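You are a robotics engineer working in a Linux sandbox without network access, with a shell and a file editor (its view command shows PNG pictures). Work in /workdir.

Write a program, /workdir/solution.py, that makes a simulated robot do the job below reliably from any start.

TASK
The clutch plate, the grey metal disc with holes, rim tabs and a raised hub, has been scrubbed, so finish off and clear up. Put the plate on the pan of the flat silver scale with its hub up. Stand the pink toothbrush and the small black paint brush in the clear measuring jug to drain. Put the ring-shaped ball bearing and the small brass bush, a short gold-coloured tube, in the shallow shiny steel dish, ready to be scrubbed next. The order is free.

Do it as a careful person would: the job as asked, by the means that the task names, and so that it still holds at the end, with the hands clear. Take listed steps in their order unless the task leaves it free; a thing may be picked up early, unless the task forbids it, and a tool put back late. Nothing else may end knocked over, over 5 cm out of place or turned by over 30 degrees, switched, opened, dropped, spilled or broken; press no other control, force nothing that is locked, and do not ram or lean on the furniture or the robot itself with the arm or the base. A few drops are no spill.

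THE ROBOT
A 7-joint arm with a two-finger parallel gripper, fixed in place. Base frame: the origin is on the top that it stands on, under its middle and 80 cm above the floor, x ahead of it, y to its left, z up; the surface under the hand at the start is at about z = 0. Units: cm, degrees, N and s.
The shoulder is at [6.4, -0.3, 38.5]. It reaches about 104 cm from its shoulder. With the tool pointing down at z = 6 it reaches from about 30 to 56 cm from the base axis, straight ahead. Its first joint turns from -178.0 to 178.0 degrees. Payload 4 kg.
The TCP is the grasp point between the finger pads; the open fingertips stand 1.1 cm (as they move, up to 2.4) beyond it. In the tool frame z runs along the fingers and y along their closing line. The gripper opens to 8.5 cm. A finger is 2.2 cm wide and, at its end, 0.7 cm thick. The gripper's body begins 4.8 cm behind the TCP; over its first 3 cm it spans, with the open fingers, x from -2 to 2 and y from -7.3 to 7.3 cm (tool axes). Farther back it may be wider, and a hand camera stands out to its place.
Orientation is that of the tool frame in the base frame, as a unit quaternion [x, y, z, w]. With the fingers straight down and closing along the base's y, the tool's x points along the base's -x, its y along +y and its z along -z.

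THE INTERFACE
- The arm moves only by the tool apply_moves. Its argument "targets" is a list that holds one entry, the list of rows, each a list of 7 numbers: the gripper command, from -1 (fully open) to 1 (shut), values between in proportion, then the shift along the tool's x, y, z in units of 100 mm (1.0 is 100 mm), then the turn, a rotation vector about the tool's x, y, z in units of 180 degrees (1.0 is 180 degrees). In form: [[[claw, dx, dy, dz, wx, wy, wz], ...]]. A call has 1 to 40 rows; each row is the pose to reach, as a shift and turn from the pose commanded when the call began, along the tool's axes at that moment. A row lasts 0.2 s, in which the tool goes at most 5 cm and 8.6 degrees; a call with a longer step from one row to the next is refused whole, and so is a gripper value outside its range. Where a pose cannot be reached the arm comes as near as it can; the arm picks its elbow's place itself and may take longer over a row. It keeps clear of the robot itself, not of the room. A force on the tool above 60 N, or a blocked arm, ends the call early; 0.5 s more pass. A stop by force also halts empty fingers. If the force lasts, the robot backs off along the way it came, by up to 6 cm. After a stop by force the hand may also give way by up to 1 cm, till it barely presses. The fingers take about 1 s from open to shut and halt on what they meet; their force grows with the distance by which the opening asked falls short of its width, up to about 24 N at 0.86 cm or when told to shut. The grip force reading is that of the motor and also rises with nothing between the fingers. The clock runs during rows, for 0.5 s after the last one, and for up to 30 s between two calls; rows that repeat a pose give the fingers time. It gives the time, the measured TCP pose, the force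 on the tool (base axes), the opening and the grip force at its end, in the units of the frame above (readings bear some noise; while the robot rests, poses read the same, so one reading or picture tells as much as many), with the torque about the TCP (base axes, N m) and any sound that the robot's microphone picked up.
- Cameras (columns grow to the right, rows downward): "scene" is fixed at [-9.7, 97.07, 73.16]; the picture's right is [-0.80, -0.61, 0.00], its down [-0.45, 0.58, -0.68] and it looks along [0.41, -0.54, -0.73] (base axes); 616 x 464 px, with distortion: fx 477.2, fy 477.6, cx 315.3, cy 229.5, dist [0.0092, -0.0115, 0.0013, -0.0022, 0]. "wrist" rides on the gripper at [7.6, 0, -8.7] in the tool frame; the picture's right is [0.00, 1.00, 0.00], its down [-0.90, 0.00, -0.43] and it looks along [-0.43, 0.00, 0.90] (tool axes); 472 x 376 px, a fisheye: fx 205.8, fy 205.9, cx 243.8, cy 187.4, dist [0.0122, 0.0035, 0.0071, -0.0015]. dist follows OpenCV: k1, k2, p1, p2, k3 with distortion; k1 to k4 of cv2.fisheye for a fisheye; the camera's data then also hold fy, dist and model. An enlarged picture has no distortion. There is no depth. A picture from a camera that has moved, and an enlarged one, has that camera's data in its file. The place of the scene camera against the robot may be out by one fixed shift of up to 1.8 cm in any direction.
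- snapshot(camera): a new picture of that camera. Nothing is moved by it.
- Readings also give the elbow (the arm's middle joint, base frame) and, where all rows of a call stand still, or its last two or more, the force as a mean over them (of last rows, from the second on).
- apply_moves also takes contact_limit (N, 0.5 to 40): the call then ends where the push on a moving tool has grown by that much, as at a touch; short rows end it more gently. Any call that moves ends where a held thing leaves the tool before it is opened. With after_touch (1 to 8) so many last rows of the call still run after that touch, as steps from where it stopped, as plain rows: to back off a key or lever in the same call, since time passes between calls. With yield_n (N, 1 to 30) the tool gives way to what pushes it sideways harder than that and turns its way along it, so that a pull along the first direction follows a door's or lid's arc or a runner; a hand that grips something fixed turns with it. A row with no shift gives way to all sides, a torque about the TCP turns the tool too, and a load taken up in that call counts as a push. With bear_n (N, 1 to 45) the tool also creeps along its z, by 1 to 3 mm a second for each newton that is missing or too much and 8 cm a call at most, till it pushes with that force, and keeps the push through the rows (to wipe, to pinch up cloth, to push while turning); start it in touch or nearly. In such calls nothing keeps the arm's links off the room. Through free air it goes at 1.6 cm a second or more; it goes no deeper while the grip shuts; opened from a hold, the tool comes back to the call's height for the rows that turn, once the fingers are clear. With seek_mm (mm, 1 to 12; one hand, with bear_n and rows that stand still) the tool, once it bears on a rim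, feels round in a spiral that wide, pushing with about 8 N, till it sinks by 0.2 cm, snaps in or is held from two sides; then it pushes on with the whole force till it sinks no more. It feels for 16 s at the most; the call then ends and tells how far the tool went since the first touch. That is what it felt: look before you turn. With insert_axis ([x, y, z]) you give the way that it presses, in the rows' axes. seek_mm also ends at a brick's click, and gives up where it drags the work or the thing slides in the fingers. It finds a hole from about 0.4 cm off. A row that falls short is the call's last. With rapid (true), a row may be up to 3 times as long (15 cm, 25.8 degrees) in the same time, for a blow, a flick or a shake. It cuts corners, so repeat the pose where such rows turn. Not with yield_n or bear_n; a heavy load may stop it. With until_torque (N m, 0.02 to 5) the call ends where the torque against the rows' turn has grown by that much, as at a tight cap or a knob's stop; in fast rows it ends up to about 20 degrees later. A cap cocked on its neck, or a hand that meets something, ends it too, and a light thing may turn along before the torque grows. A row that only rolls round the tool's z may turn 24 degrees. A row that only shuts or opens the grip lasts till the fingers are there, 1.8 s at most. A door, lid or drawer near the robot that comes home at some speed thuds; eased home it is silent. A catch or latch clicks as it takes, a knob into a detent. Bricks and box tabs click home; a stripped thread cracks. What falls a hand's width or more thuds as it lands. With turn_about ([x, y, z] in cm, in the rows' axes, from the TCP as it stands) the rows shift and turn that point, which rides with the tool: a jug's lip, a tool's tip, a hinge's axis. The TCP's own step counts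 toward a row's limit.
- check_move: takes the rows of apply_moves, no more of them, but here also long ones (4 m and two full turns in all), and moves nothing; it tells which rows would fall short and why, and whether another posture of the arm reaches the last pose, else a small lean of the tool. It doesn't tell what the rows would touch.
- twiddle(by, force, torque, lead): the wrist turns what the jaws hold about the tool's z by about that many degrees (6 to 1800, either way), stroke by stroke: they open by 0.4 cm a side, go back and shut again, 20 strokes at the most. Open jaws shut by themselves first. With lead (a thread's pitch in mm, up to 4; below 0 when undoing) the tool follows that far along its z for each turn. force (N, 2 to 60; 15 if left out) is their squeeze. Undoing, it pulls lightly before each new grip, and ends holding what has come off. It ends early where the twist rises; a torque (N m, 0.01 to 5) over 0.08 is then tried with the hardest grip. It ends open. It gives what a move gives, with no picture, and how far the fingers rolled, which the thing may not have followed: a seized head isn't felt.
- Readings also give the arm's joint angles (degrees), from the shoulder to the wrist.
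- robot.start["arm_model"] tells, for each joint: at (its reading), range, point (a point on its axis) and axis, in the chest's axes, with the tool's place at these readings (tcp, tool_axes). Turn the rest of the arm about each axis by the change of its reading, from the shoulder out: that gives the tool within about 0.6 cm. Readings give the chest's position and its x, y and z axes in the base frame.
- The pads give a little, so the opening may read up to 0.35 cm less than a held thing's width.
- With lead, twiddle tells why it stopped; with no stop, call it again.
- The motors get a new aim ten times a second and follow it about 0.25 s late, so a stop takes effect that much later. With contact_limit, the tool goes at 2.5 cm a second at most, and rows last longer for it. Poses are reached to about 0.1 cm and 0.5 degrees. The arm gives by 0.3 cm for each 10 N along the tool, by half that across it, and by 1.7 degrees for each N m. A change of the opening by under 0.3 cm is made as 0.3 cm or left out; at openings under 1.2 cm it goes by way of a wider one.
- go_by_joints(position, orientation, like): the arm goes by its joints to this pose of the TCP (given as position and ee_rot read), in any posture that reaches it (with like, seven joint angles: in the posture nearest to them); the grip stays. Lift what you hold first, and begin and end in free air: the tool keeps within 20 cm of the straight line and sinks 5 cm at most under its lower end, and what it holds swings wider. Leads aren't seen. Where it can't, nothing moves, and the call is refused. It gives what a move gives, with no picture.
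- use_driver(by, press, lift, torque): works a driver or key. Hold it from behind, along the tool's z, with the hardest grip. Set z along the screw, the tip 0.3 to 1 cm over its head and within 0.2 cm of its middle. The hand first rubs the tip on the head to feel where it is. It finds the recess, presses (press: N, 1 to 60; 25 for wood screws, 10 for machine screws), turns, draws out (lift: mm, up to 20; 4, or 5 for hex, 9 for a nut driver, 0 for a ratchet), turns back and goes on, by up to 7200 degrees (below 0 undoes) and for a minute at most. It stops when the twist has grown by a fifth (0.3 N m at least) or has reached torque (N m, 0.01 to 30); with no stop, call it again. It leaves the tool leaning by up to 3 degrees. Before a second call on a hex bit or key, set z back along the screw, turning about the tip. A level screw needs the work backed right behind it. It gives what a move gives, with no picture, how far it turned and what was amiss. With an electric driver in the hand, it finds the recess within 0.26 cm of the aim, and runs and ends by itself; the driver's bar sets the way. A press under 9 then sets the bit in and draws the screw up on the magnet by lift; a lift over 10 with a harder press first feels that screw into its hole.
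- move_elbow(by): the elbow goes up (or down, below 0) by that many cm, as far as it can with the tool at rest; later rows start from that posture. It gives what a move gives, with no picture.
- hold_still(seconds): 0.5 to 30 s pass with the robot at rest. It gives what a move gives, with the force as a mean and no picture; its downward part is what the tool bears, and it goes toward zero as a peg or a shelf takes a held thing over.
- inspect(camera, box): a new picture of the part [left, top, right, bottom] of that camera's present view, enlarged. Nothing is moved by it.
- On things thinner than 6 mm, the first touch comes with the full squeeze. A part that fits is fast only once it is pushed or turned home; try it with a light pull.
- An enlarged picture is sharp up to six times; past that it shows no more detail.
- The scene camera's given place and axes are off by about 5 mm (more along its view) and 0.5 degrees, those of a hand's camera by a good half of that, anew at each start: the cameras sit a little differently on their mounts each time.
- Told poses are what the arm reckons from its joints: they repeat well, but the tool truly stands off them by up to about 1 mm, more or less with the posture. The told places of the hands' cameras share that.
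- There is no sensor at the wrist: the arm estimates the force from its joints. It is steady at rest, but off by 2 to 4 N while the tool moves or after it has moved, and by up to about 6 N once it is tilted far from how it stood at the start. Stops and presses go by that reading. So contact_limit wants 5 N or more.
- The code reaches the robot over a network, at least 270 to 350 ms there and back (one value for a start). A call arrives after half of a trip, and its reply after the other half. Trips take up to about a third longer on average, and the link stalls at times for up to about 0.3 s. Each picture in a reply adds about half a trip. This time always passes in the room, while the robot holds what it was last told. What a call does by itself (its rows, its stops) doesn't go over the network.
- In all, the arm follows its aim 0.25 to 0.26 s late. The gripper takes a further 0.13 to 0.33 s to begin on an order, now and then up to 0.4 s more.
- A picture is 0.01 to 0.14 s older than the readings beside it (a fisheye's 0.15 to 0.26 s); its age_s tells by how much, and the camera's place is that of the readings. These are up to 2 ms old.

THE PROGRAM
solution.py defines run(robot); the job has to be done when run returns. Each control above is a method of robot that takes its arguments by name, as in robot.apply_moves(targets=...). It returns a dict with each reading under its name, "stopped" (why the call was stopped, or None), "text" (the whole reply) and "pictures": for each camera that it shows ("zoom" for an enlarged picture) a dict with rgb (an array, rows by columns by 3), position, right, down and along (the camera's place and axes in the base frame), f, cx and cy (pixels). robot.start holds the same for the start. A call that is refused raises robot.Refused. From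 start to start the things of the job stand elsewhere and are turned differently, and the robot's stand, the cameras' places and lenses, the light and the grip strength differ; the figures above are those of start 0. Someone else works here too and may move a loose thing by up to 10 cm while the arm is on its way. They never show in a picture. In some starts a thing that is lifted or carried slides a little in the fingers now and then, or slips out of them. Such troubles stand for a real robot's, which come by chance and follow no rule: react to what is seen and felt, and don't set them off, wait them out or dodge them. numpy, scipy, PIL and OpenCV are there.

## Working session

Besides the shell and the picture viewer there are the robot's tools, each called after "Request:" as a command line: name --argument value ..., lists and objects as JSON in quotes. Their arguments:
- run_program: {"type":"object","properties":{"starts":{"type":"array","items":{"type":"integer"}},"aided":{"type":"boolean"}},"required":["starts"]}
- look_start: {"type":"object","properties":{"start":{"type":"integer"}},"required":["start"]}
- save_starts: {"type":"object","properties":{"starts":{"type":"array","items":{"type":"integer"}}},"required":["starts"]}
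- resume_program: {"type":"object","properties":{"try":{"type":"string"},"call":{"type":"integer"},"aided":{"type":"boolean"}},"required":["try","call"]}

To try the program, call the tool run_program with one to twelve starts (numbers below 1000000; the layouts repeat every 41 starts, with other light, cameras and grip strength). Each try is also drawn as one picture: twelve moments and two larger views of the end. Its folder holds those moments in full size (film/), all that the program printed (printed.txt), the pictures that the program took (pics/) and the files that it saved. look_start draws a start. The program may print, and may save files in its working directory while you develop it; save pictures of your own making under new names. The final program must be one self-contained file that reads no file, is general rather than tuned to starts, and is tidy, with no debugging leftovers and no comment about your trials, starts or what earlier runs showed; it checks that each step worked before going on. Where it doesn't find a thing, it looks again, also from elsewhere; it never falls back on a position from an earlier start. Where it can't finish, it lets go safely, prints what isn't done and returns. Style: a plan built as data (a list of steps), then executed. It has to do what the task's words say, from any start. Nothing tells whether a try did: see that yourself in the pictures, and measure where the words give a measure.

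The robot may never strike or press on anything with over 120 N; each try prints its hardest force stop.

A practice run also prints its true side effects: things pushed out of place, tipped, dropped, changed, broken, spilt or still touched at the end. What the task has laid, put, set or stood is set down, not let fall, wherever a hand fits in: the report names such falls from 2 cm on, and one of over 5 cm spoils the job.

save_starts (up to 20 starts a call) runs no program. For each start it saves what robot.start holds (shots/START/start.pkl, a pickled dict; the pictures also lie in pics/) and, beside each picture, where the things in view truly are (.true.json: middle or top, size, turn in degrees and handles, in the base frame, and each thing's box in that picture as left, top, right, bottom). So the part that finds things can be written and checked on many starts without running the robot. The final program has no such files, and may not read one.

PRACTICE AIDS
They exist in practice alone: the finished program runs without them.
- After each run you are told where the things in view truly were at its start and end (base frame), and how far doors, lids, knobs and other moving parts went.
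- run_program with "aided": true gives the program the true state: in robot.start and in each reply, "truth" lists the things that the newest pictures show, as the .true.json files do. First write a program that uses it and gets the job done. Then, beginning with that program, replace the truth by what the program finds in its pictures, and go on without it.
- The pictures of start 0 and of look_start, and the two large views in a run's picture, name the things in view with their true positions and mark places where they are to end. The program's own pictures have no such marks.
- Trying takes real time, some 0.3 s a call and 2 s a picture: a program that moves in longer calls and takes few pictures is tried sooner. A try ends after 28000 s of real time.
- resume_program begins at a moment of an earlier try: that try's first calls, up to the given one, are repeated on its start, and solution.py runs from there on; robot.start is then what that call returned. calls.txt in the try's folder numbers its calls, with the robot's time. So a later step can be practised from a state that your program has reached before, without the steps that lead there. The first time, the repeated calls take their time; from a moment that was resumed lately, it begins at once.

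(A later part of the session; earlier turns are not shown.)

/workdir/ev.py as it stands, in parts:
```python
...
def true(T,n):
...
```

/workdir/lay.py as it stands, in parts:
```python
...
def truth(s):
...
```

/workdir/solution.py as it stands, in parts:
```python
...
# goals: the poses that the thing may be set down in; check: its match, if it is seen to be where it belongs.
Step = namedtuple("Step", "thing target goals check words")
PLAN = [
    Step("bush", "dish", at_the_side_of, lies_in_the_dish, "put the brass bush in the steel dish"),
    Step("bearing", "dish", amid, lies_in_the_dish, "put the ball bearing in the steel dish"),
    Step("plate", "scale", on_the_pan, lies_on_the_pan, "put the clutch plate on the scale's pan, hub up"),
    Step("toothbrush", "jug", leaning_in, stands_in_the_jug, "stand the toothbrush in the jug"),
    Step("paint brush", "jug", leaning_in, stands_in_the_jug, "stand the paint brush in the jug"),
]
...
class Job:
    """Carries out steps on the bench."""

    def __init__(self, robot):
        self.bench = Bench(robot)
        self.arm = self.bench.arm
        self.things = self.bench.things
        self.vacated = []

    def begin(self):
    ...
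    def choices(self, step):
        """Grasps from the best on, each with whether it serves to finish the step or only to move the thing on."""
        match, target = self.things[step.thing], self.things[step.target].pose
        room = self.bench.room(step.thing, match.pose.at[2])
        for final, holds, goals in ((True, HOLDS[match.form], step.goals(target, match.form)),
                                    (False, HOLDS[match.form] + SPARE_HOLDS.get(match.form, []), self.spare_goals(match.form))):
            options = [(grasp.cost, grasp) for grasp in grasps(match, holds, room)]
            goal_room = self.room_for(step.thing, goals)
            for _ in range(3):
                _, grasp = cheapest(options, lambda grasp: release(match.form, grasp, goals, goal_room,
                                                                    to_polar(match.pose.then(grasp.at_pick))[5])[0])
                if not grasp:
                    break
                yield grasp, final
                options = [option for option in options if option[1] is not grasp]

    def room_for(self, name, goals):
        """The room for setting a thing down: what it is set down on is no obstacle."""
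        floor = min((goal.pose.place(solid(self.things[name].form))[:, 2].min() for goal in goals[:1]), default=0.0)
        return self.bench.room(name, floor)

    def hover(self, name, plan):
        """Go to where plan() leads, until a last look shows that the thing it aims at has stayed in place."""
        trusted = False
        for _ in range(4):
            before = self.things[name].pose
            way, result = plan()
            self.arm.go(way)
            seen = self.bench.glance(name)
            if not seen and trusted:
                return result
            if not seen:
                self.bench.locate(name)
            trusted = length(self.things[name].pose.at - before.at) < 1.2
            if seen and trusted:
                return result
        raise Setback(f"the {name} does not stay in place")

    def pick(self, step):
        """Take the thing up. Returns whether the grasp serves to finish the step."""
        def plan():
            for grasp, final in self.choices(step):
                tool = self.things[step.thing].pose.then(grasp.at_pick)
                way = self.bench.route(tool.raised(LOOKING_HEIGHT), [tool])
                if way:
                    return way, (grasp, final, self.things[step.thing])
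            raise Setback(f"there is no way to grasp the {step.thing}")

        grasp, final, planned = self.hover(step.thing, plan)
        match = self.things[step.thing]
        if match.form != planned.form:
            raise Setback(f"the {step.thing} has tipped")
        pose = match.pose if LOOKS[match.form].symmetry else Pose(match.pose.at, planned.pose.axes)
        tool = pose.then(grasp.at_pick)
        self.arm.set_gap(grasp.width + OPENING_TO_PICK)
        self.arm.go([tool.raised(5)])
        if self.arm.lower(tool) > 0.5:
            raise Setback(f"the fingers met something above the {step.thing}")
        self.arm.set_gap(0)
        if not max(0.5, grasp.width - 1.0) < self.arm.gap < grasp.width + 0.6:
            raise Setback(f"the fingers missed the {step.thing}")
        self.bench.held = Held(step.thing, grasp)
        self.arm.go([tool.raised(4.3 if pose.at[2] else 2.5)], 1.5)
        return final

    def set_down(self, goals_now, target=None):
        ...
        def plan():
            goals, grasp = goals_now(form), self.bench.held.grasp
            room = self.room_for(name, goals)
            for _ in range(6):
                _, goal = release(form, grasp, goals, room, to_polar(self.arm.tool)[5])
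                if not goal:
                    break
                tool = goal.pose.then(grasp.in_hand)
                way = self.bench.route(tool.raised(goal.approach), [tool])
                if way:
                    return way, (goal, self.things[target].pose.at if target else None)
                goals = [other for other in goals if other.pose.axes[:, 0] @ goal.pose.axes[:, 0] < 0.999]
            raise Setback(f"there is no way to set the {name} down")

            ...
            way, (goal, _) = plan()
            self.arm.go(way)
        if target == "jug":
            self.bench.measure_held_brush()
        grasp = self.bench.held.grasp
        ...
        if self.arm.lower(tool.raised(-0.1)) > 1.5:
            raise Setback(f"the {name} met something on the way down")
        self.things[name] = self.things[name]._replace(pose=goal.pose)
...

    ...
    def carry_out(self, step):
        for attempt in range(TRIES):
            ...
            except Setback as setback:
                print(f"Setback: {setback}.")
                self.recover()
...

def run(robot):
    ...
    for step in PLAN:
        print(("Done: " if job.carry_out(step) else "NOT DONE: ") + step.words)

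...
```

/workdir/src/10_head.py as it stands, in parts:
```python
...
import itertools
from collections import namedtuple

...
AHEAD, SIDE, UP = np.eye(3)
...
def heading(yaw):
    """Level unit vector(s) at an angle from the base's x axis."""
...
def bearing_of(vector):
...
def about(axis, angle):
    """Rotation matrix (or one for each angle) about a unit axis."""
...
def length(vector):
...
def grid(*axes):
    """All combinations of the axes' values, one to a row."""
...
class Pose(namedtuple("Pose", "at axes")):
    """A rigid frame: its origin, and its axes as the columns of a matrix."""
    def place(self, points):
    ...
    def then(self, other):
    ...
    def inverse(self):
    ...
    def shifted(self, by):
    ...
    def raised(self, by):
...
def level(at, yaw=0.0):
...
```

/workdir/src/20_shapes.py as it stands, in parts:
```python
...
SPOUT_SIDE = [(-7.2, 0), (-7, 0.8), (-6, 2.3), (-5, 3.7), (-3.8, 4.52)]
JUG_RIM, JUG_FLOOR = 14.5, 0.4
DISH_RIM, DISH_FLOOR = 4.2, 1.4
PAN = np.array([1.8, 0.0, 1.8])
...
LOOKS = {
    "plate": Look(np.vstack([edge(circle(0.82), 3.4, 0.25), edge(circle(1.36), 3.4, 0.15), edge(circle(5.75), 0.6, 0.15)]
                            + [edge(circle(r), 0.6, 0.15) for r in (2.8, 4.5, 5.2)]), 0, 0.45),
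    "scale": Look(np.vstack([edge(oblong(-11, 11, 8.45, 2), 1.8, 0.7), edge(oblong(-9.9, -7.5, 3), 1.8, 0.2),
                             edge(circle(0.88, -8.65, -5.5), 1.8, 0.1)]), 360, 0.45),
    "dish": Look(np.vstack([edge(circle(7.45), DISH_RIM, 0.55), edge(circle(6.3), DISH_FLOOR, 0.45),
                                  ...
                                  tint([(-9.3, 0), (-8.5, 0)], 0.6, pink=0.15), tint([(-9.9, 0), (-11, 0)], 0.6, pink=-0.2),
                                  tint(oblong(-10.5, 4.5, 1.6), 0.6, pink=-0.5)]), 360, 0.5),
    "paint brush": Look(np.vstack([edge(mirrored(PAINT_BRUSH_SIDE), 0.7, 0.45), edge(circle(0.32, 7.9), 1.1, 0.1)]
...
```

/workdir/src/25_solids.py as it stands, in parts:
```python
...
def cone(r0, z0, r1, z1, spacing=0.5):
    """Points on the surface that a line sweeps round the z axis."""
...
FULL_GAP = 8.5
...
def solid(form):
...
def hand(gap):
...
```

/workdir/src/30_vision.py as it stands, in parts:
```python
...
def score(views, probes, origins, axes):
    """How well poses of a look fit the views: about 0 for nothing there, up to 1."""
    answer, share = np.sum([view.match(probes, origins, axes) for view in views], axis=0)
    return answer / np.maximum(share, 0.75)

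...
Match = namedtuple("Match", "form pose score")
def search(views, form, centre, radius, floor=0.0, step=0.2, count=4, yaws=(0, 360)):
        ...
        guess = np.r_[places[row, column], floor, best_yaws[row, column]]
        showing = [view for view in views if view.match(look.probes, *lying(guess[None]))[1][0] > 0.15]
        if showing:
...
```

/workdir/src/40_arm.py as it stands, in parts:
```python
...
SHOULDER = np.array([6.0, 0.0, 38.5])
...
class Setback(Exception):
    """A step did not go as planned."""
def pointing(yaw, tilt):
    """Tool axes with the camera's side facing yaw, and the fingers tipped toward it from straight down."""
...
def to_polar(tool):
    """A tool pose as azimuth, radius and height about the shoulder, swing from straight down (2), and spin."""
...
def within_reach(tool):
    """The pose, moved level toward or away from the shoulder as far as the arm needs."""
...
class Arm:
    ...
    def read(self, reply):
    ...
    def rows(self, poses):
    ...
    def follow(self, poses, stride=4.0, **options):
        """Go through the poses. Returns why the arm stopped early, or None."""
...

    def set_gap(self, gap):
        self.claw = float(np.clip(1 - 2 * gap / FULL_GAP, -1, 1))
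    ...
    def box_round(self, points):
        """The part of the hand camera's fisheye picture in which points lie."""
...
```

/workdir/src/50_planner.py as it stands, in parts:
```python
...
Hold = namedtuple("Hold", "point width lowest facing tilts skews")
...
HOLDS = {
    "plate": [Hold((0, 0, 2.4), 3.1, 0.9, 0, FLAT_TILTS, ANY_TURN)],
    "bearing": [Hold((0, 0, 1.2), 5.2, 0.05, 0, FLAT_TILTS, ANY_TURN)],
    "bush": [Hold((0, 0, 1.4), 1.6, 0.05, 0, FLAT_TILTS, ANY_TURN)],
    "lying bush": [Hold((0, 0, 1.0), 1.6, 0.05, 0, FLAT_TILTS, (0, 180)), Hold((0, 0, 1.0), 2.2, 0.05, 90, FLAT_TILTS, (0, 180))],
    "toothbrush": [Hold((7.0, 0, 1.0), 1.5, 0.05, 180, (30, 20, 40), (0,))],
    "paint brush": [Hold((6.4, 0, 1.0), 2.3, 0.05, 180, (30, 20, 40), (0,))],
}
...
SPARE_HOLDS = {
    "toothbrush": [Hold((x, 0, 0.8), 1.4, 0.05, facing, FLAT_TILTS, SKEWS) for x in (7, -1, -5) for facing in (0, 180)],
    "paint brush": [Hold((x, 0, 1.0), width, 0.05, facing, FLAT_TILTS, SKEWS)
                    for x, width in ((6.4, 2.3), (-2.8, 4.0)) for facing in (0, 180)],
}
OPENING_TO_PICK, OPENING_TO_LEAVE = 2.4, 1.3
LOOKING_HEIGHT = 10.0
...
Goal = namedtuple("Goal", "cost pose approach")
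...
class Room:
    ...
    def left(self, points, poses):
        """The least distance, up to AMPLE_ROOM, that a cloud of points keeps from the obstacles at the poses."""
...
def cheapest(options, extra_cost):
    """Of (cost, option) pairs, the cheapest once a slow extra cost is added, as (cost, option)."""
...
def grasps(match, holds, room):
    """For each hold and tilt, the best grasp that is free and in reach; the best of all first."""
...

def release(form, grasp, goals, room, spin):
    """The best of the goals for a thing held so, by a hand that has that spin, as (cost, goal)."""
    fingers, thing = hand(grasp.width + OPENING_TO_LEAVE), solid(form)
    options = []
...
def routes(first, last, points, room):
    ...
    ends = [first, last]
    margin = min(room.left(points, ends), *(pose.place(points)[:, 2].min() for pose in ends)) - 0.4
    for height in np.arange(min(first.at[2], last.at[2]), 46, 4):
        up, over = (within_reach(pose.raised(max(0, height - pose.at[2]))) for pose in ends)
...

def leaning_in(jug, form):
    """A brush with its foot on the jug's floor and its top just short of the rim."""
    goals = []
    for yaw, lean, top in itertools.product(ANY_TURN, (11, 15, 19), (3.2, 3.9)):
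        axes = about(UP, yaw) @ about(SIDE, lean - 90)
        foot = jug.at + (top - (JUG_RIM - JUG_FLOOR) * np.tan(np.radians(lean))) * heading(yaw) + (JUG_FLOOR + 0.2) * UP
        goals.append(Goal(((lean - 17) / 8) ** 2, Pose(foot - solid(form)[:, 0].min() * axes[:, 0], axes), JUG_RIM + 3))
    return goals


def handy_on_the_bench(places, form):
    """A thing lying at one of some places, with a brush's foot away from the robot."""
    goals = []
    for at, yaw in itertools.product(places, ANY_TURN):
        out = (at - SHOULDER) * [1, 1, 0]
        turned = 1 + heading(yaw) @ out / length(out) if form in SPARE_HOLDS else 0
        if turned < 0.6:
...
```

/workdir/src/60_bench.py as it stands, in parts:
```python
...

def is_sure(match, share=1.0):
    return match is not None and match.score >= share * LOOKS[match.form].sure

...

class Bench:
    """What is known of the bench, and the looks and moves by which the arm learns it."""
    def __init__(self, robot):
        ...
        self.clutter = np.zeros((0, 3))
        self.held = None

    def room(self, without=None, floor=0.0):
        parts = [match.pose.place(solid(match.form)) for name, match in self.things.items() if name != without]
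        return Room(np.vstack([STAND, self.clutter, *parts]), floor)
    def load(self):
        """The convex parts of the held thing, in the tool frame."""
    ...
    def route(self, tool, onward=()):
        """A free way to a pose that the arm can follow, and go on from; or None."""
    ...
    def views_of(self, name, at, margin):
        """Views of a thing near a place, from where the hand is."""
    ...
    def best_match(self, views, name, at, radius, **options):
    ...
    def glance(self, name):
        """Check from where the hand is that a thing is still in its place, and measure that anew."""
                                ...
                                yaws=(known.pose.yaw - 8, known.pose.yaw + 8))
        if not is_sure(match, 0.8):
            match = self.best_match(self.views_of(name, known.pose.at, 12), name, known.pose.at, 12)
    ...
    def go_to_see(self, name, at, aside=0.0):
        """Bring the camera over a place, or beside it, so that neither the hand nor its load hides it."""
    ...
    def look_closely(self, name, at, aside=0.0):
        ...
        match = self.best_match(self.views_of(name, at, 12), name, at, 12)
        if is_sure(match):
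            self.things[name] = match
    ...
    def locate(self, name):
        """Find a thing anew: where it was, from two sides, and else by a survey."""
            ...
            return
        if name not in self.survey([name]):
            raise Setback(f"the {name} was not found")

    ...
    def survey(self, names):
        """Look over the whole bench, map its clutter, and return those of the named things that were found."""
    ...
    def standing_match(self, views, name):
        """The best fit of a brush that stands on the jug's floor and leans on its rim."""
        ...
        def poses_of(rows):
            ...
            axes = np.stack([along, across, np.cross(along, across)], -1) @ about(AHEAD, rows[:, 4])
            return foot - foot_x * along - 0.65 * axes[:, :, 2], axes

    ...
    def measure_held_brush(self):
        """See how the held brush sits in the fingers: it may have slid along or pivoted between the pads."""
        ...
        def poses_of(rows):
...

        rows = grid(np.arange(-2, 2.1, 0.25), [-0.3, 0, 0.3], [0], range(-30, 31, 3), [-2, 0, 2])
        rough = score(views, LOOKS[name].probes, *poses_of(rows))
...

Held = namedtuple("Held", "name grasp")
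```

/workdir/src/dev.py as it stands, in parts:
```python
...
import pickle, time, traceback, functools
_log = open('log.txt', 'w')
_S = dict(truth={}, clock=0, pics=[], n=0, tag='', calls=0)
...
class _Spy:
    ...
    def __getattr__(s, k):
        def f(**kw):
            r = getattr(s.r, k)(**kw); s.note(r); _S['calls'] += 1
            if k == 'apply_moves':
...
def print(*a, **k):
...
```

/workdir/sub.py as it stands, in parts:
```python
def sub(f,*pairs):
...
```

View /workdir/my/a.png

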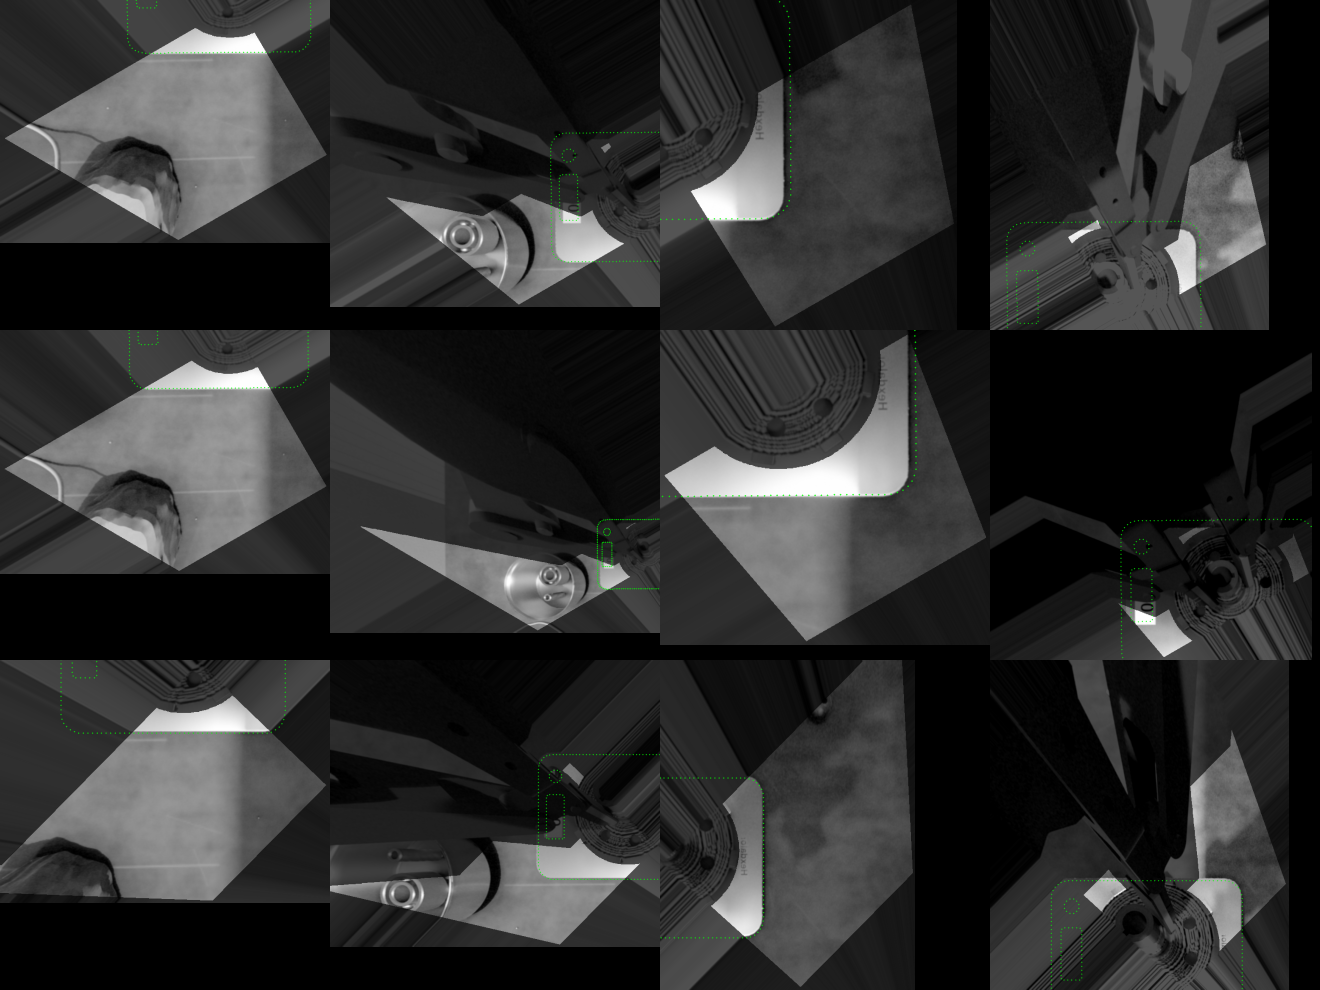

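```bash
cd /workdir && python3 - <<'E'
from sub import sub
sub('30_vision.py','return answer / np.maximum(share, 0.75)','return answer / np.maximum(share, np.sqrt(share + 0.01))','[1][0] > 0.15]','[1][0] > 0.02]',
'''    """How well poses of a look fit the views: about 0 for nothing there, up to 1."""''','''    """How well poses of a look fit the views: about 0 for nothing there, up to 1, and less if partly hidden."""''')
sub('20_shapes.py','pink=-0.5)]), 360, 0.5),','pink=-0.5)]), 360, 0.7),')
s=open('src/50_planner.py').read()
i=s.index('def leaning_in'); j=s.index('def handy_on')
s=s[:i]+'''def leaning_in(jug, form):
    """A brush with its foot on the jug's floor, best leaning well and with its top just short of the rim."""
    feet = [radius * heading(turn) for radius, step in ((0.8, 90), (1.6, 30), (2.4, 20), (3.1, 20)) for turn in range(0, 360, step)]
    end = np.array([solid(form)[:, 0].min(), 0, BRUSH_MIDDLE])
    goals = []
    for yaw, lean in itertools.product(range(0, 360, 30), (5, 13, 21)):
        axes = about(UP, yaw) @ about(SIDE, lean - 90)
        origin = jug.at + (JUG_FLOOR + 0.25 + BRUSH_MIDDLE * axes[2, 2]) * UP - axes @ end
        for foot in feet:
            top = length(foot + (JUG_RIM - JUG_FLOOR) * np.tan(np.radians(lean)) * heading(yaw))
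            if top < 4.2:
                goals.append(Goal((21 - lean) / 30 + (4.2 - top) / 5, Pose(origin + foot, axes), JUG_RIM + 2))
    return goals


'''+s[j:]
s=s.replace('''    margin = min(room.left(points, ends), *(pose.place(points)[:, 2].min() for pose in ends)) - 0.4
    for height in np.arange(min(first.at[2], last.at[2]), 46, 4):''','''    margin = min(room.left(points, ends), 1.8, *(pose.place(points)[:, 2].min() for pose in ends)) - 0.4
    for height in min(first.at[2], last.at[2]) + np.array([0, 1.5, 3, 4.5, 7, 10, 14, 18, 22, 26, 30, 35]):''')
s=s.replace('Hold((0, 0, 1.2), 5.2','Hold((0, 0, 1.4), 5.2')
open('src/50_planner.py','w').write(s)
sub('20_shapes.py','JUG_RIM, JUG_FLOOR =','BRUSH_MIDDLE = 0.65\nJUG_RIM, JUG_FLOOR =')
s=open('src/60_bench.py').read()
i=s.index('        rows = grid(np.arange(-2, 2.1'); j=s.index('Held = namedtuple')
s=s[:i]+'''        rows = grid(np.arange(-2, 2.1, 0.25), np.arange(-0.45, 0.5, 0.15), [0], np.arange(-30, 31, 1.5), [-1.5, 0, 1.5])
        origins, axes = poses_of(rows)
        scores = score(views, LOOKS[name].probes, origins, axes) - np.abs(rows) @ [0.07, 0.05, 0, 0.005, 0.01]
        best = scores.argmax()
        if scores[best] >= 0.8 * LOOKS[name].sure:
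            self.held = Held(name, grasp._replace(in_hand=Pose(origins[best], axes[best]).inverse().then(grasp.in_hand)))
        return scores[best], rows[best]
'''
s=s.replace('class Bench:','Held = namedtuple("Held", "name grasp")\n\n\nclass Bench:')
s=s.replace('is_sure(match, 0.8)','is_sure(match)').replace('''def is_sure(match, share=1.0):
    return match is not None and match.score >= share * LOOKS[match.form].sure''','''def is_sure(match):
    return match is not None and match.score >= LOOKS[match.form].sure


def change(before, after):
    """How far a thing has moved between two matches; eight degrees count as a centimetre."""
    if before.form != after.form:
        return np.inf
    period = LOOKS[after.form].symmetry
    turned = (after.pose.yaw - before.pose.yaw + period / 2) % period - period / 2 if period else 0
    return length(after.pose.at - before.pose.at) + abs(turned) / 8''')
s=s.replace('''        if name not in self.survey([name]):
''','''        self.searches[name] += 1
        if self.searches[name] > MOST_SEARCHES or name not in self.survey([name]):
''').replace('''        self.held = None

''','''        self.held = None
        self.searches = Counter()

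''',1).replace('Held = namedtuple','MOST_SEARCHES = 2\nHeld = namedtuple').replace('0.65 * axes','BRUSH_MIDDLE * axes')
open('src/60_bench.py','w').write(s)
sub('10_head.py','import namedtuple','import Counter, namedtuple')
E
cat > src/70_job.py <<'E'


# -------------------------------------------------------------------------------------- the job

def lies_on_the_pan(bench, step):
    scale = bench.things[step.target].pose
    match = bench.best_match(bench.views_of(step.target, scale.at, 2), step.thing, scale.place(PAN), 2)
    return match if is_sure(match) and length(match.pose.at - scale.place(PAN)) < 1.8 else None


def lies_in_the_dish(bench, step):
    dish = bench.things[step.target].pose
    match = bench.best_match(bench.views_of(step.target, dish.at, 2), step.thing, dish.at, 6)
    if not is_sure(match):
        return None
    return match if length(match.pose.place(solid(match.form))[:, :2] - dish.at[:2]).max() < 7.0 else None


def stands_in_the_jug(bench, step):
    jug = bench.things[step.target].pose
    views = []
    for aside in (-16, 16):
        bench.go_to_see(step.target, jug.at, aside)
        views += bench.views(bench.arm.box_round(jug.place(cone(6, 0, 9, 20, 3))), 190)
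    match = bench.standing_match(views, step.thing)
    return match if match.score > 0.3 else None


# goals: the poses that the thing may be set down in; check: its match, if it is seen to be where it belongs.
Step = namedtuple("Step", "thing target goals check words")
PLAN = [
    Step("bush", "dish", at_the_side_of, lies_in_the_dish, "put the brass bush in the steel dish"),
    Step("bearing", "dish", amid, lies_in_the_dish, "put the ball bearing in the steel dish"),
    Step("plate", "scale", on_the_pan, lies_on_the_pan, "put the clutch plate on the scale's pan, hub up"),
    Step("paint brush", "jug", leaning_in, stands_in_the_jug, "stand the paint brush in the jug"),
    Step("toothbrush", "jug", leaning_in, stands_in_the_jug, "stand the toothbrush in the jug"),
]
TRIES = 7


class Job:
    """Carries out steps on the bench."""

    def __init__(self, robot):
        self.bench = Bench(robot)
        self.arm = self.bench.arm
        self.things = self.bench.things
        self.known_places = []

    def begin(self):
        found = self.bench.survey(list(dict.fromkeys(name for step in PLAN for name in (step.target, step.thing))))
        self.known_places = [self.things[name].pose.at * [1, 1, 0] for name in found if name in HOLDS]

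    def spare_goals(self, form):
        """Poses on the bare bench: where the things to be cleared up lay, and between those places."""
        return handy_on_the_bench([(a + b) / 2 for a, b in itertools.combinations_with_replacement(self.known_places, 2)], form)

    def room_for(self, name, goals):
        """The room for setting a thing down: what it is set down on is no obstacle."""
        points = solid(self.things[name].form)
        return self.bench.room(name, min((goal.pose.place(points)[:, 2].min() for goal in goals[:1]), default=0.0))

    def choices(self, step):
        """Grasps from the best on, each with whether it serves to finish the step or only to move the thing on."""
        match = self.things[step.thing]
        room = self.bench.room(step.thing, match.pose.at[2])
        holds = HOLDS[match.form]
        for final, holds, goals in ((True, holds, step.goals(self.things[step.target].pose, match.form)),
                                    (False, holds + SPARE_HOLDS.get(match.form, []), self.spare_goals(match.form))):
            options = [(grasp.cost, grasp) for grasp in grasps(match, holds, room)]
            goal_room = self.room_for(step.thing, goals)
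            for _ in range(3):
                _, grasp = cheapest(options, lambda option: release(
                    match.form, option, goals, goal_room, match.pose.then(option.at_pick))[0])
                if not grasp:
                    break
                yield grasp, final
                options = [option for option in options if option[1] is not grasp]

    def hover(self, name, plan):
        """Follow plan()'s way until a last look shows that the thing aimed at is still as it was planned for."""
        confirmed = False
        for _ in range(4):
            planned = self.things[name]
            way, choice = plan()
            self.arm.go(way)
            seen = self.bench.glance(name)
            if not seen and not confirmed:
                self.bench.locate(name)
            steady = change(planned, self.things[name]) < 1.3
            if steady and (seen or confirmed):
                return choice, planned
            confirmed = steady
        raise Setback(f"the {name} does not stay in place")

    def pick(self, step):
        """Take the thing up. Returns whether the grasp serves to finish the step."""
        def plan():
            for grasp, final in self.choices(step):
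                tool = self.things[step.thing].pose.then(grasp.at_pick)
                way = self.bench.route(tool.raised(LOOKING_HEIGHT), [tool])
                if way:
                    return way, (grasp, final)
            raise Setback(f"there is no way to grasp the {step.thing}")

        (grasp, final), planned = self.hover(step.thing, plan)
        pose = self.things[step.thing].pose
        tool = (pose if LOOKS[planned.form].symmetry == 360 else Pose(pose.at, planned.pose.axes)).then(grasp.at_pick)
        self.arm.set_gap(grasp.width + OPENING_TO_PICK)
        self.arm.go([tool.raised(4.5)])
        if self.arm.lower(tool) > 0.5:
            raise Setback(f"the fingers met something above the {step.thing}")
        self.arm.set_gap(0)
        if not max(0.5, grasp.width - 0.9) < self.arm.gap < grasp.width + 0.6:
            raise Setback(f"the fingers missed the {step.thing}")
        self.bench.held = Held(step.thing, grasp)
        self.arm.go([tool.raised(4.3 if pose.at[2] else 2.5)], 1.5)
        return final

    def set_down(self, goals_of, target=None):
        """Carry the held thing to the best of goals_of(its form), lower it, let go and lift the hand clear."""
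        name = self.bench.held.name
        form = self.things[name].form

        def plan():
            goals, grasp = goals_of(form), self.bench.held.grasp
            room = self.room_for(name, goals)
            for _ in range(6):
                _, goal = release(form, grasp, goals, room, self.arm.tool)
                if not goal:
                    break
                tool = goal.pose.then(grasp.in_hand)
                way = self.bench.route(tool.raised(goal.approach), [tool])
                if way:
                    return way, goal
                goals = [other for other in goals if not np.allclose(other.pose.axes, goal.pose.axes)]
            raise Setback(f"there is no way to set the {name} down")

        if target:
            goal, planned = self.hover(target, plan)
            goal = goal._replace(pose=goal.pose.shifted(self.things[target].pose.at - planned.pose.at))
        else:
            way, goal = plan()
            self.arm.go(way)
        if target == "jug":
            self.bench.measure_held_brush()
        tool = goal.pose.then(self.bench.held.grasp.in_hand)
        self.arm.go([tool.raised(goal.approach)])
        if self.arm.lower(tool.raised(-0.1)) > 1.5:
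            raise Setback(f"the {name} met something on the way down")
        self.things[name] = self.things[name]._replace(pose=goal.pose)
        self.let_go(self.arm.tool.at[2] + 8)

    def let_go(self, height):
        """Open the fingers a little, lift the hand to a height, and open them wide."""
        self.arm.set_gap(self.arm.gap + OPENING_TO_LEAVE)
        self.bench.held = None
        self.arm.go([within_reach(self.arm.tool.raised(max(0, height - self.arm.tool.at[2])))], 2.0)
        self.arm.set_gap(FULL_GAP)

    def recover(self):
        """After a setback: set down what is still held, or note where it fell, and lift the hand clear."""
        self.arm.settle()
        held = self.bench.held
        if held and self.arm.gap > 0.5:
            self.arm.go([within_reach(self.arm.tool.raised(2))])
            self.set_down(self.spare_goals)
            return
        if held:
            lost = self.arm.tool.then(held.grasp.in_hand.inverse())
            self.things[held.name] = self.things[held.name]._replace(pose=level(lost.at * [1, 1, 0], lost.yaw))
        self.let_go(13)

    def is_done(self, step):
        """Look whether the step's thing is where it belongs, if it may be."""
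        places = [self.things[name].pose.at[:2] for name in (step.thing, step.target) if name in self.things]
        if len(places) == 2 and length(places[0] - places[1]) > 14:
            return False
        self.bench.locate(step.target)
        match = step.check(self.bench, step)
        if match:
            self.things[step.thing] = match
        return match is not None

    def seek(self, step):
        """Find the step's thing anew. Returns whether it turns out to be where it belongs."""
        if self.is_done(step):
            return True
        self.bench.locate(step.thing)
        return self.is_done(step)

    def carry_out(self, step, look_first):
        """Work at a step until it is seen to be done or the tries are used up. Returns which."""
        look_first = look_first or not {step.thing, step.target} <= set(self.things)
        set_back = False
        for _ in range(TRIES):
            try:
                if set_back:
                    self.recover()
                set_back = False
                if look_first and self.seek(step):
                    return True
                look_first = self.pick(step)
                if look_first:
                    self.set_down(lambda form: step.goals(self.things[step.target].pose, form), step.target)
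                else:
                    self.set_down(self.spare_goals)
            except Setback as setback:
                print(f"Setback: {setback}.")
                set_back = look_first = True
        self.let_go_safely()
        return False

    def let_go_safely(self):
        try:
            self.recover()
        except Setback:
            if self.bench.held:
                self.arm.lower(self.arm.tool.raised(-self.arm.tool.at[2]))
                self.arm.set_gap(self.arm.gap + OPENING_TO_LEAVE)
                self.bench.held = None
            self.arm.follow([within_reach(self.arm.tool.raised(10))])


def run(robot):
    job = Job(robot)
    job.begin()
    for last_look in (False, True):
        done = [job.carry_out(step, last_look) for step in PLAN]
    for step, is_done in zip(PLAN, done):
        print(("Done: " if is_done else "NOT DONE: ") + step.words)
E
python3 - <<'E'
from sub import sub
sub('50_planner.py','''def release(form, grasp, goals, room, spin):
    """The best of the goals for a thing held so, by a hand that has that spin, as (cost, goal)."""
''','''def release(form, grasp, goals, room, start):
    """The best of the goals for a thing held so, by a hand that comes from a start pose, as (cost, goal)."""
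    spin = to_polar(start)[5]
''')
sub('40_arm.py','    def set_gap(','''    def settle(self):
        self.read(self.robot.hold_still(seconds=1))

    def set_gap(''')
sub('dev.py',"            r = getattr(s.r, k)(**kw)","            if _S['calls'] > 900 or time.time() - _T0 > 1200: raise SystemError('development guard: too long')\n            r = getattr(s.r, k)(**kw)","_log = open","_T0 = time.time()\n_log = open")
E
cat > plan_test.py <<'E'
from kk import *
from lay import truth
import ev
def world(s):
    T=truth(s); th={}
    for n in ev.TN:
        p,y=ev.true(T,n); th[n]=Match(n,level(p,y),1)
    return th
C=world(0)['scale'].pose.inverse().place(np.load('runs/012_start0/clutter.npy').astype(float))
C=np.vstack([C,world(1)['scale'].pose.inverse().place(np.load('runs/012_start1/clutter.npy').astype(float))])
class SimArm(Arm):
    def __init__(s): s.tool=Pose(np.array([50.,0,30]),pointing(0,0)); s.gap=8.5; s.tops=[]
    def reaches(s,p): return True
    def go(s,p,stride=0): s.tool=p[-1]; s.top=max(q.at[2] for q in p); s.tops.append(s.top)
    def lower(s,p): s.tool=p; s.low=p; return 0
    def set_gap(s,g): s.gap=g if g else s.width
def sim(s,move=None):
    j=Job.__new__(Job); b=j.bench=Bench.__new__(Bench); j.arm=b.arm=SimArm(); j.things=b.things=world(s); b.held=None
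    b.clutter=b.things['scale'].pose.place(C); b.glance=lambda n:True; b.measure_held_brush=lambda:None
    j.arm.tool=j.arm.under_camera if False else Pose(SHOULDER*[1,1,0]+45*heading(bearing_of(b.things['plate'].pose.at-SHOULDER))+30*UP,pointing(bearing_of(b.things['plate'].pose.at-SHOULDER),0))
    j.known_places=[m.pose.at for n,m in j.things.items() if n in HOLDS]
    if move: move(j)
    ch=j.choices
    def choices(step):
        for g,f in ch(step): j.arm.width=g.width; j.g=g; yield g,f
    j.choices=choices; out=f'{s:2d}'; t0=time.time()
    for step in PLAN:
        out+=' | '+step.thing[:2]
        try:
            for k in range(3):
                final=j.pick(step); g=j.g; tl=np.degrees(np.arcsin(g.in_hand.axes[2,0])); sp=to_polar(j.arm.low)[5]; j.arm.tops=[]
                if final: j.set_down(lambda form: step.goals(j.things[step.target].pose, form), step.target)
                else: j.set_down(j.spare_goals)
                P=j.things[step.thing].pose; r=j.room_for(step.thing,[Goal(0,P,0)]); rm=min(r.left(solid(step.thing),[P.raised(h) for h in range(0,14,2)]),r.left(hand(g.width+1.3),[j.arm.low]))
                out+=f" {'' if final else 'S'}t{tl:.0f} {sp:.0f}>{to_polar(j.arm.low)[5]:.0f} c{g.cost:.1f} r{rm:.1f} h{j.arm.tops[0]:.0f}"
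                b.go_to_see(step.target if final else step.thing,P.at*[1,1,0]) if final and 0 else None
                if final: break
            else: out+=' LOOP'
            if step.thing=='paint brush':
                J=j.things['jug'].pose.at; d=heading(P.yaw); ax=about(UP,P.yaw)@about(SIDE,33-90)
                j.things[step.thing]=Match(step.thing,Pose(J-3.8*d+.7*UP-ax@[-8.8,0,.65],ax),1)
            az=bearing_of(P.at-SHOULDER); j.arm.tool=within_reach(Pose(P.at*[1,1,0]+(37 if 'brush' in step.thing else 30)*UP,pointing(az,10)))
        except Setback as e: out+=f' FAIL({e})'; b.held=None; j.arm.gap=8.5; j.arm.tool=within_reach(j.arm.tool.raised(20))
    print(out,f'{time.time()-t0:.0f}s',flush=True)
if __name__=='__main__':
    for s in eval(sys.argv[1]): sim(s)
E
timeout 550 python3 plan_test.py "range(0,41,2)" > /tmp/p0.txt 2>&1 & timeout 550 python3 plan_test.py "range(1,41,2)" > /tmp/p1.txt 2>&1; wait; sort -n /tmp/p0.txt /tmp/p1.txt | cut -c1-260
```

```text
 0 | bu t10 -53>-6 c0.3 r1.3 h8 | be t0 -7>9 c0.0 r1.3 h8 | pl t10 -3>1 c0.2 r2.5 h7 | pa St10 33>121 c0.7 r2.5 h7 t30 -69>-41 c0.2 r2.2 h34 | to St0 -89>-15 c0.4 r2.5 h5 St0 -14>-0 c0.0 r2.5 h5 St0 -0>-0 c0.0 r2.5 h5 LOOP 25s
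 1 | bu t10 2>-4 c0.2 r1.4 h8 | be t0 1>12 c0.0 r1.3 h8 | pl t18 -5>2 c0.5 r2.5 h8 | pa t20 79>93 c0.5 r1.5 h33 | to St0 -89>-20 c0.4 r2.5 h5 St0 -19>-5 c0.0 r2.5 h5 St0 -5>-5 c0.0 r2.5 h5 LOOP 21s
 2 | bu t26 125>-4 c1.9 r1.4 h10 | be t18 4>11 c0.5 r0.9 h8 | pl t33 7>-2 c1.7 r2.5 h8 | pa St10 14>127 c0.4 r2.2 h7 t30 -54>-1 c0.1 r2.2 h34 | to St0 -97>-22 c0.5 r2.5 h5 St0 -21>-7 c0.0 r2.5 h5 St0 -7>1 c0.0 r2.5 h5 LOOP 20s
 3 | bu t-12 -7>-4 c0.2 r1.4 h8 | be t-12 6>54 c0.3 r1.1 h8 | pl t0 7>5 c0.0 r2.5 h7 | pa St0 36>121 c0.1 r2.5 h5 t30 -60>-8 c0.2 r2.2 h34 | to St0 -78>-23 c0.3 r2.5 h5 St0 -21>-8 c0.0 r2.5 h5 St0 -8>-8 c0.0 r2.5 h5 LOOP 28s
 4 | bu t10 7>-2 c0.2 r1.4 h8 | be t0 28>13 c0.0 r1.3 h8 | pl t18 -0>2 c0.5 r2.5 h8 | pa St0 24>4 c0.0 r2.5 h6 t30 5>16 c0.0 r2.2 h34 | to St0 -89>-14 c0.4 r2.5 h5 St0 -13>1 c0.0 r2.5 h5 St0 1>1 c0.0 r2.5 h5 LOOP 24s
 5 | bu t40 -51>2 c2.7 r1.6 h8 | be St0 -2>-0 c0.0 r2.5 h5 St0 -0>-0 c0.0 r2.5 h5 St0 -0>-0 c0.0 r2.5 h5 LOOP | pl t40 0>3 c2.6 r2.5 h7 | pa t40 -40>10 c0.2 r2.3 h34 | to St0 -92>-16 c0.4 r2.5 h5 St0 -15>-1 c0.0 r2.5 h5 St0 -1>-1 c0.0 r2.5 h5 LOOP 27s
 6 | bu t10 7>1 c0.2 r1.4 h10 | be t0 -7>17 c0.0 r1.3 h8 | pl t18 -6>-1 c0.5 r2.5 h8 | pa St0 -131>-30 c0.9 r2.5 h5 t30 -30>-39 c0.0 r2.2 h34 | to St0 -94>-18 c0.4 r2.5 h5 St0 -17>-3 c0.0 r2.5 h5 St0 -3>-3 c0.0 r2.5 h5 LOOP 22s
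 7 | bu t40 -83>-4 c3.6 r1.6 h19 | be t18 -6>12 c0.5 r0.9 h8 | pl t33 -4>1 c1.7 r2.5 h8 | pa t30 -13>-38 c0.0 r2.2 h34 | to St0 -93>-26 c0.4 r2.5 h5 St0 -25>-11 c0.0 r2.5 h5 St0 -11>3 c0.0 r2.5 h5 LOOP 24s
 8 | bu t10 5>-2 c0.2 r1.4 h8 | be t0 1>13 c0.0 r1.3 h8 | pl t10 -5>3 c0.2 r2.5 h7 | pa t20 74>72 c3.1 r1.5 h33 | to St0 -84>-15 c0.3 r2.5 h5 St0 -14>0 c0.0 r2.5 h5 St0 0>0 c0.0 r2.5 h5 LOOP 22s
 9 | bu t-12 6>-2 c0.2 r1.4 h8 | be t0 35>13 c0.2 r1.3 h8 | pl t18 3>2 c0.5 r2.5 h8 | pa St26 48>114 c2.0 r2.5 h7 t30 -68>-76 c0.2 r2.2 h34 | to St0 -89>-15 c0.4 r2.5 h5 St0 -14>-0 c0.0 r2.5 h5 St0 -0>-0 c0.0 r2.5 h5 LOOP 27s
10 | bu t-12 -1>-3 c0.2 r1.4 h8 | be t0 -5>12 c0.0 r1.3 h9 | pl t10 2>3 c0.2 r2.5 h7 | pa St0 21>124 c0.0 r2.5 h5 t30 -66>-20 c0.2 r2.2 h34 | to St0 -84>-14 c0.3 r2.5 h5 St0 -13>1 c0.0 r2.5 h5 St0 1>1 c0.0 r2.5 h5 LOOP 26s
11 | bu t33 43>-5 c1.8 r1.5 h8 | be t18 6>-5 c0.5 r0.8 h8 | pl t33 -4>-2 c1.7 r2.5 h7 | pa St18 30>10 c2.7 r2.5 h5 t30 10>3 c0.0 r2.2 h34 | to St0 -97>-21 c0.5 r2.5 h5 St0 -20>-6 c0.0 r2.5 h5 St0 -6>1 c0.0 r2.5 h5 LOOP 25s
12 | bu t10 3>-4 c0.2 r1.4 h8 | be t0 -2>11 c0.0 r1.3 h8 | pl t18 -2>2 c0.5 r2.5 h8 | pa t20 56>48 c0.3 r1.4 h33 | to St0 -89>-15 c0.4 r2.5 h5 St0 -14>1 c0.0 r2.5 h5 St0 1>1 c0.0 r2.5 h5 LOOP 26s
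13 | bu t10 1>-4 c0.2 r1.4 h8 | be t0 7>12 c0.0 r1.3 h8 | pl t18 2>2 c0.5 r2.5 h8 | pa t20 70>38 c0.4 r1.4 h33 | to St0 -89>-25 c0.4 r2.5 h5 St0 -23>-10 c0.0 r2.5 h5 St0 -10>4 c0.0 r2.5 h5 LOOP 24s
14 | bu t26 78>9 c2.1 r1.3 h12 | be t10 -7>9 c0.2 r1.2 h8 | pl t18 -5>-1 c0.5 r2.5 h8 | pa St0 -15>-121 c0.0 r2.5 h5 t30 69>45 c0.2 r2.2 h34 | to St0 -94>-23 c0.4 r2.5 h5 St0 -22>-8 c0.0 r2.5 h5 St0 -8>-8 c0.0 r2.5 h5 LOOP 16s
15 | bu t10 7>-4 c0.2 r1.4 h8 | be t0 0>11 c0.0 r1.3 h8 | pl t10 -4>1 c0.2 r2.5 h7 | pa t30 -49>-30 c0.1 r2.2 h34 | to St0 -89>-20 c0.4 r2.5 h5 St0 -19>-5 c0.0 r2.5 h5 St0 -5>1 c0.0 r2.5 h5 LOOP 20s
16 | bu t10 -88>-2 c0.5 r1.4 h10 | be t0 5>14 c0.0 r1.3 h8 | pl t0 -3>-9 c0.0 r2.5 h7 | pa t20 52>21 c3.8 r1.5 h33 | to St0 -78>-10 c0.3 r2.5 h5 St0 -9>5 c0.0 r2.5 h5 St0 5>5 c0.0 r2.5 h5 LOOP 28s
17 | bu t18 1>-5 c0.5 r1.3 h8 | be t10 -2>11 c0.2 r1.2 h8 | pl t18 1>2 c0.5 r2.5 h8 | pa St10 -77>-13 c0.8 r2.5 h5 t30 -16>3 c0.4 r2.2 h34 | to St0 -89>-17 c0.4 r2.5 h5 St0 -16>-2 c0.0 r2.5 h5 St0 -2>-2 c0.0 r2.5 h5 LOOP 19s
18 | bu t10 -2>-4 c0.2 r1.4 h8 | be t0 -4>11 c0.0 r1.3 h8 | pl t10 -5>3 c0.2 r2.5 h7 | pa St0 33>118 c0.1 r2.5 h5 t30 -63>-20 c0.2 r2.2 h34 | to St0 -84>-13 c0.3 r2.5 h5 St0 -12>2 c0.0 r2.5 h5 St0 2>2 c0.0 r2.5 h5 LOOP 23s
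19 | bu t10 -3>-5 c0.2 r1.4 h8 | be t0 -0>10 c0.0 r1.3 h8 | pl t0 -6>-10 c0.0 r2.5 h7 | pa St0 73>11 c0.3 r2.5 h5 t30 13>-8 c0.0 r2.2 h34 | to St0 -78>-18 c0.3 r2.5 h5 St0 -17>-3 c0.0 r2.5 h5 St0 -3>-3 c0.0 r2.5 h5 LOOP 30s
20 | bu t10 -3>-5 c0.2 r1.4 h8 | be t0 4>11 c0.0 r1.3 h8 | pl t10 -4>1 c0.2 r2.5 h7 | pa t30 25>62 c0.0 r2.2 h34 | to St0 -89>-18 c0.4 r2.5 h5 St0 -17>-3 c0.0 r2.5 h5 St0 -3>-3 c0.0 r2.5 h5 LOOP 24s
21 | bu t18 4>-4 c0.5 r1.3 h8 | be t10 -3>11 c0.2 r1.2 h8 | pl t18 2>2 c0.5 r2.5 h8 | pa St-12 -113>-31 c0.9 r2.5 h5 t30 -37>13 c1.1 r2.2 h34 | to St0 -89>-14 c0.4 r2.5 h5 St0 -13>0 c0.0 r2.5 h5 St0 0>0 c0.0 r2.5 h5 LOOP 22s
22 | bu t-12 3>-4 c0.2 r1.4 h8 | be t0 -2>11 c0.0 r1.3 h8 | pl t10 3>3 c0.2 r2.5 h7 | pa St0 60>14 c0.2 r2.4 h5 t30 17>-20 c0.0 r2.2 h34 | to St0 -84>-26 c0.3 r2.5 h5 St0 -26>-11 c0.0 r2.5 h5 St0 -10>4 c0.0 r2.5 h5 LOOP 26s
23 | bu t18 -79>-7 c0.8 r1.3 h10 | be t10 7>8 c0.2 r1.2 h8 | pl t18 -0>-1 c0.5 r2.5 h8 | pa t20 85>49 c0.5 r1.5 h33 | to St0 -94>-18 c0.4 r2.5 h5 St0 -17>-3 c0.0 r2.5 h5 St0 -3>-3 c0.0 r2.5 h5 LOOP 18s
24 | bu t33 -84>-6 c2.2 r1.5 h8 | be t10 1>10 c0.2 r1.2 h8 | pl t18 -7>2 c0.5 r2.5 h8 | pa St0 110>17 c0.6 r2.5 h6 t30 21>16 c0.0 r2.2 h34 | to St0 -89>-26 c0.4 r2.5 h5 St0 -25>-11 c0.0 r2.5 h5 St0 -11>3 c0.0 r2.5 h5 LOOP 21s
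25 | bu t26 -56>-6 c1.7 r1.4 h8 | be t10 5>9 c0.2 r1.2 h8 | pl t18 -3>-1 c0.5 r2.5 h8 | pa t30 36>53 c0.1 r2.2 h34 | to St0 -94>-21 c0.4 r2.5 h5 St0 -20>-6 c0.0 r2.5 h5 St0 -6>2 c0.0 r2.5 h5 LOOP 19s
26 | bu t18 -71>-3 c0.8 r1.4 h8 | be t10 -5>12 c0.2 r1.2 h8 | pl t18 -3>2 c0.5 r2.5 h8 | pa St0 98>9 c0.5 r2.5 h5 t30 11>16 c1.5 r2.2 h34 | to St0 -89>-12 c0.4 r2.5 h5 St0 -12>2 c0.0 r2.5 h5 St0 2>2 c0.0 r2.5 h5 LOOP 26s
27 | bu t10 -7>0 c0.2 r1.5 h8 | be t0 -7>16 c0.0 r1.3 h8 | pl t0 2>6 c0.0 r2.5 h7 | pa t20 -94>-72 c1.3 r1.5 h33 | to St0 -78>-13 c0.3 r2.5 h5 St0 -12>2 c0.0 r2.5 h5 St0 2>2 c0.0 r2.5 h5 LOOP 26s
28 | bu t10 4>-3 c0.2 r1.4 h8 | be t0 0>12 c0.0 r1.3 h8 | pl t10 -1>3 c0.2 r2.5 h7 | pa t30 47>73 c0.1 r2.2 h34 | to St0 -84>-23 c0.3 r2.5 h5 St0 -22>-3 c0.0 r2.5 h5 St0 -3>-3 c0.0 r2.5 h5 LOOP 27s
29 | bu t0 1>-6 c0.1 r1.1 h8 | be t10 -2>8 c0.2 r1.3 h8 | pl t10 -2>1 c0.2 r2.5 h7 | pa t20 87>62 c4.0 r1.5 h33 | to St0 -89>-14 c0.4 r2.5 h5 St0 -13>1 c0.0 r2.5 h5 St0 1>1 c0.0 r2.5 h5 LOOP 22s
30 | bu t-12 50>1 c0.4 r1.4 h8 | be t0 6>15 c0.0 r1.3 h8 | pl t0 -3>-3 c0.0 r2.5 h7 | pa t20 -133>-32 c1.8 r1.5 h33 | to St0 -65>-21 c0.2 r2.5 h5 St0 -20>-6 c0.0 r2.5 h5 St0 -6>-6 c0.0 r2.5 h5 LOOP 23s
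31 | bu t10 -4>-4 c0.2 r1.4 h8 | be t0 1>11 c0.0 r1.3 h8 | pl t18 -7>-1 c0.5 r2.5 h8 | pa St0 -94>-15 c0.5 r2.5 h5 t30 -18>-39 c0.2 r2.2 h34 | to St0 -94>-19 c0.4 r2.5 h5 St0 -18>-4 c0.0 r2.5 h5 St0 -4>-4 c0.0 r2.5 h5 LOOP 23s
32 | bu t18 9>-5 c0.5 r1.3 h8 | be t10 0>10 c0.2 r1.2 h8 | pl t18 5>-1 c0.5 r2.5 h8 | pa St0 5>2 c0.0 r2.5 h6 t30 3>-39 c0.0 r2.2 h34 | to St0 -94>-15 c0.4 r2.5 h5 St0 -14>-1 c0.0 r2.5 h5 St0 -1>-1 c0.0 r2.5 h5 LOOP 22s
33 | bu t10 -72>-5 c0.4 r1.4 h8 | be t0 4>11 c0.0 r1.3 h8 | pl t10 -2>3 c0.2 r2.5 h7 | pa St0 30>107 c0.0 r2.5 h5 t30 -74>-44 c0.3 r2.2 h34 | to St0 -84>-21 c0.3 r2.5 h5 St0 -19>-6 c0.0 r2.4 h5 St0 -6>-6 c0.0 r2.4 h5 LOOP 27s
34 | bu t10 -26>-7 c0.2 r1.3 h8 | be t-12 9>24 c0.2 r1.3 h8 | pl t33 -6>-2 c1.7 r2.5 h8 | pa St10 19>130 c0.2 r1.6 h7 t30 -61>-30 c0.3 r2.0 h34 | to St0 -97>-28 c0.5 r2.5 h5 St0 -26>1 c0.0 r2.5 h5 St0 1>1 c0.0 r2.5 h5 LOOP 19s
35 | bu t40 -69>-6 c3.6 r1.5 h19 | be t10 -4>9 c0.2 r1.2 h8 | pl t33 -7>-2 c1.7 r2.5 h8 | pa St18 14>130 c1.4 r2.5 h8 t40 -59>-7 c0.3 r2.3 h34 | to St0 -97>-25 c0.5 r1.6 h5 St0 -24>1 c0.0 r1.9 h19 St0 1>1 c0.0 r1.9 h5 LOOP 16s
36 | bu t10 3>-5 c0.2 r1.4 h8 | be t0 1>10 c0.0 r1.3 h8 | pl t10 -6>1 c0.2 r2.5 h7 | pa St0 24>122 c0.0 r2.5 h5 t30 -59>-30 c0.2 r2.2 h34 | to St0 -89>-18 c0.4 r2.5 h5 St0 -17>-3 c0.0 r2.5 h5 St0 -3>-3 c0.0 r2.5 h5 LOOP 28s
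37 | bu t26 -6>-5 c1.1 r1.4 h8 | be t10 110>10 c0.8 r1.2 h8 | pl t18 -5>-1 c0.5 r2.5 h8 | pa t30 -82>-47 c0.3 r2.2 h34 | to St0 -94>-21 c0.4 r2.5 h5 St0 -20>-6 c0.0 r2.5 h5 St0 -6>-6 c0.0 r2.5 h5 LOOP 21s
38 | bu t10 -1>-2 c0.2 r1.4 h8 | be t0 5>13 c0.0 r1.3 h8 | pl t18 -4>2 c0.5 r2.5 h8 | pa t20 76>48 c1.4 r1.4 h33 | to St0 -89>-18 c0.4 r2.5 h5 St0 -17>1 c0.0 r2.5 h5 St0 1>1 c0.0 r2.5 h5 LOOP 24s
39 | bu t33 -88>-5 c2.2 r1.5 h8 | be t18 3>10 c0.5 r0.9 h8 | pl t33 4>-2 c1.7 r2.5 h8 | pa St0 -99>-33 c0.5 r2.5 h5 t40 -34>1 c0.2 r2.3 h34 | to St0 -97>-28 c0.5 r2.5 h5 St0 -26>1 c0.0 r2.5 h5 St0 1>1 c0.0 r2.5 h5 LOOP 16s
40 | bu t10 8>2 c0.2 r1.4 h8 | be t-12 18>18 c0.2 r1.3 h8 | pl t0 5>5 c0.0 r2.5 h7 | pa St0 27>118 c0.0 r2.5 h5 t30 -63>-8 c0.7 r2.2 h34 | to St0 -78>-15 c0.3 r2.5 h5 St0 -14>-1 c0.0 r2.5 h5 St0 -1>-1 c0.0 r2.5 h5 LOOP 34s
```

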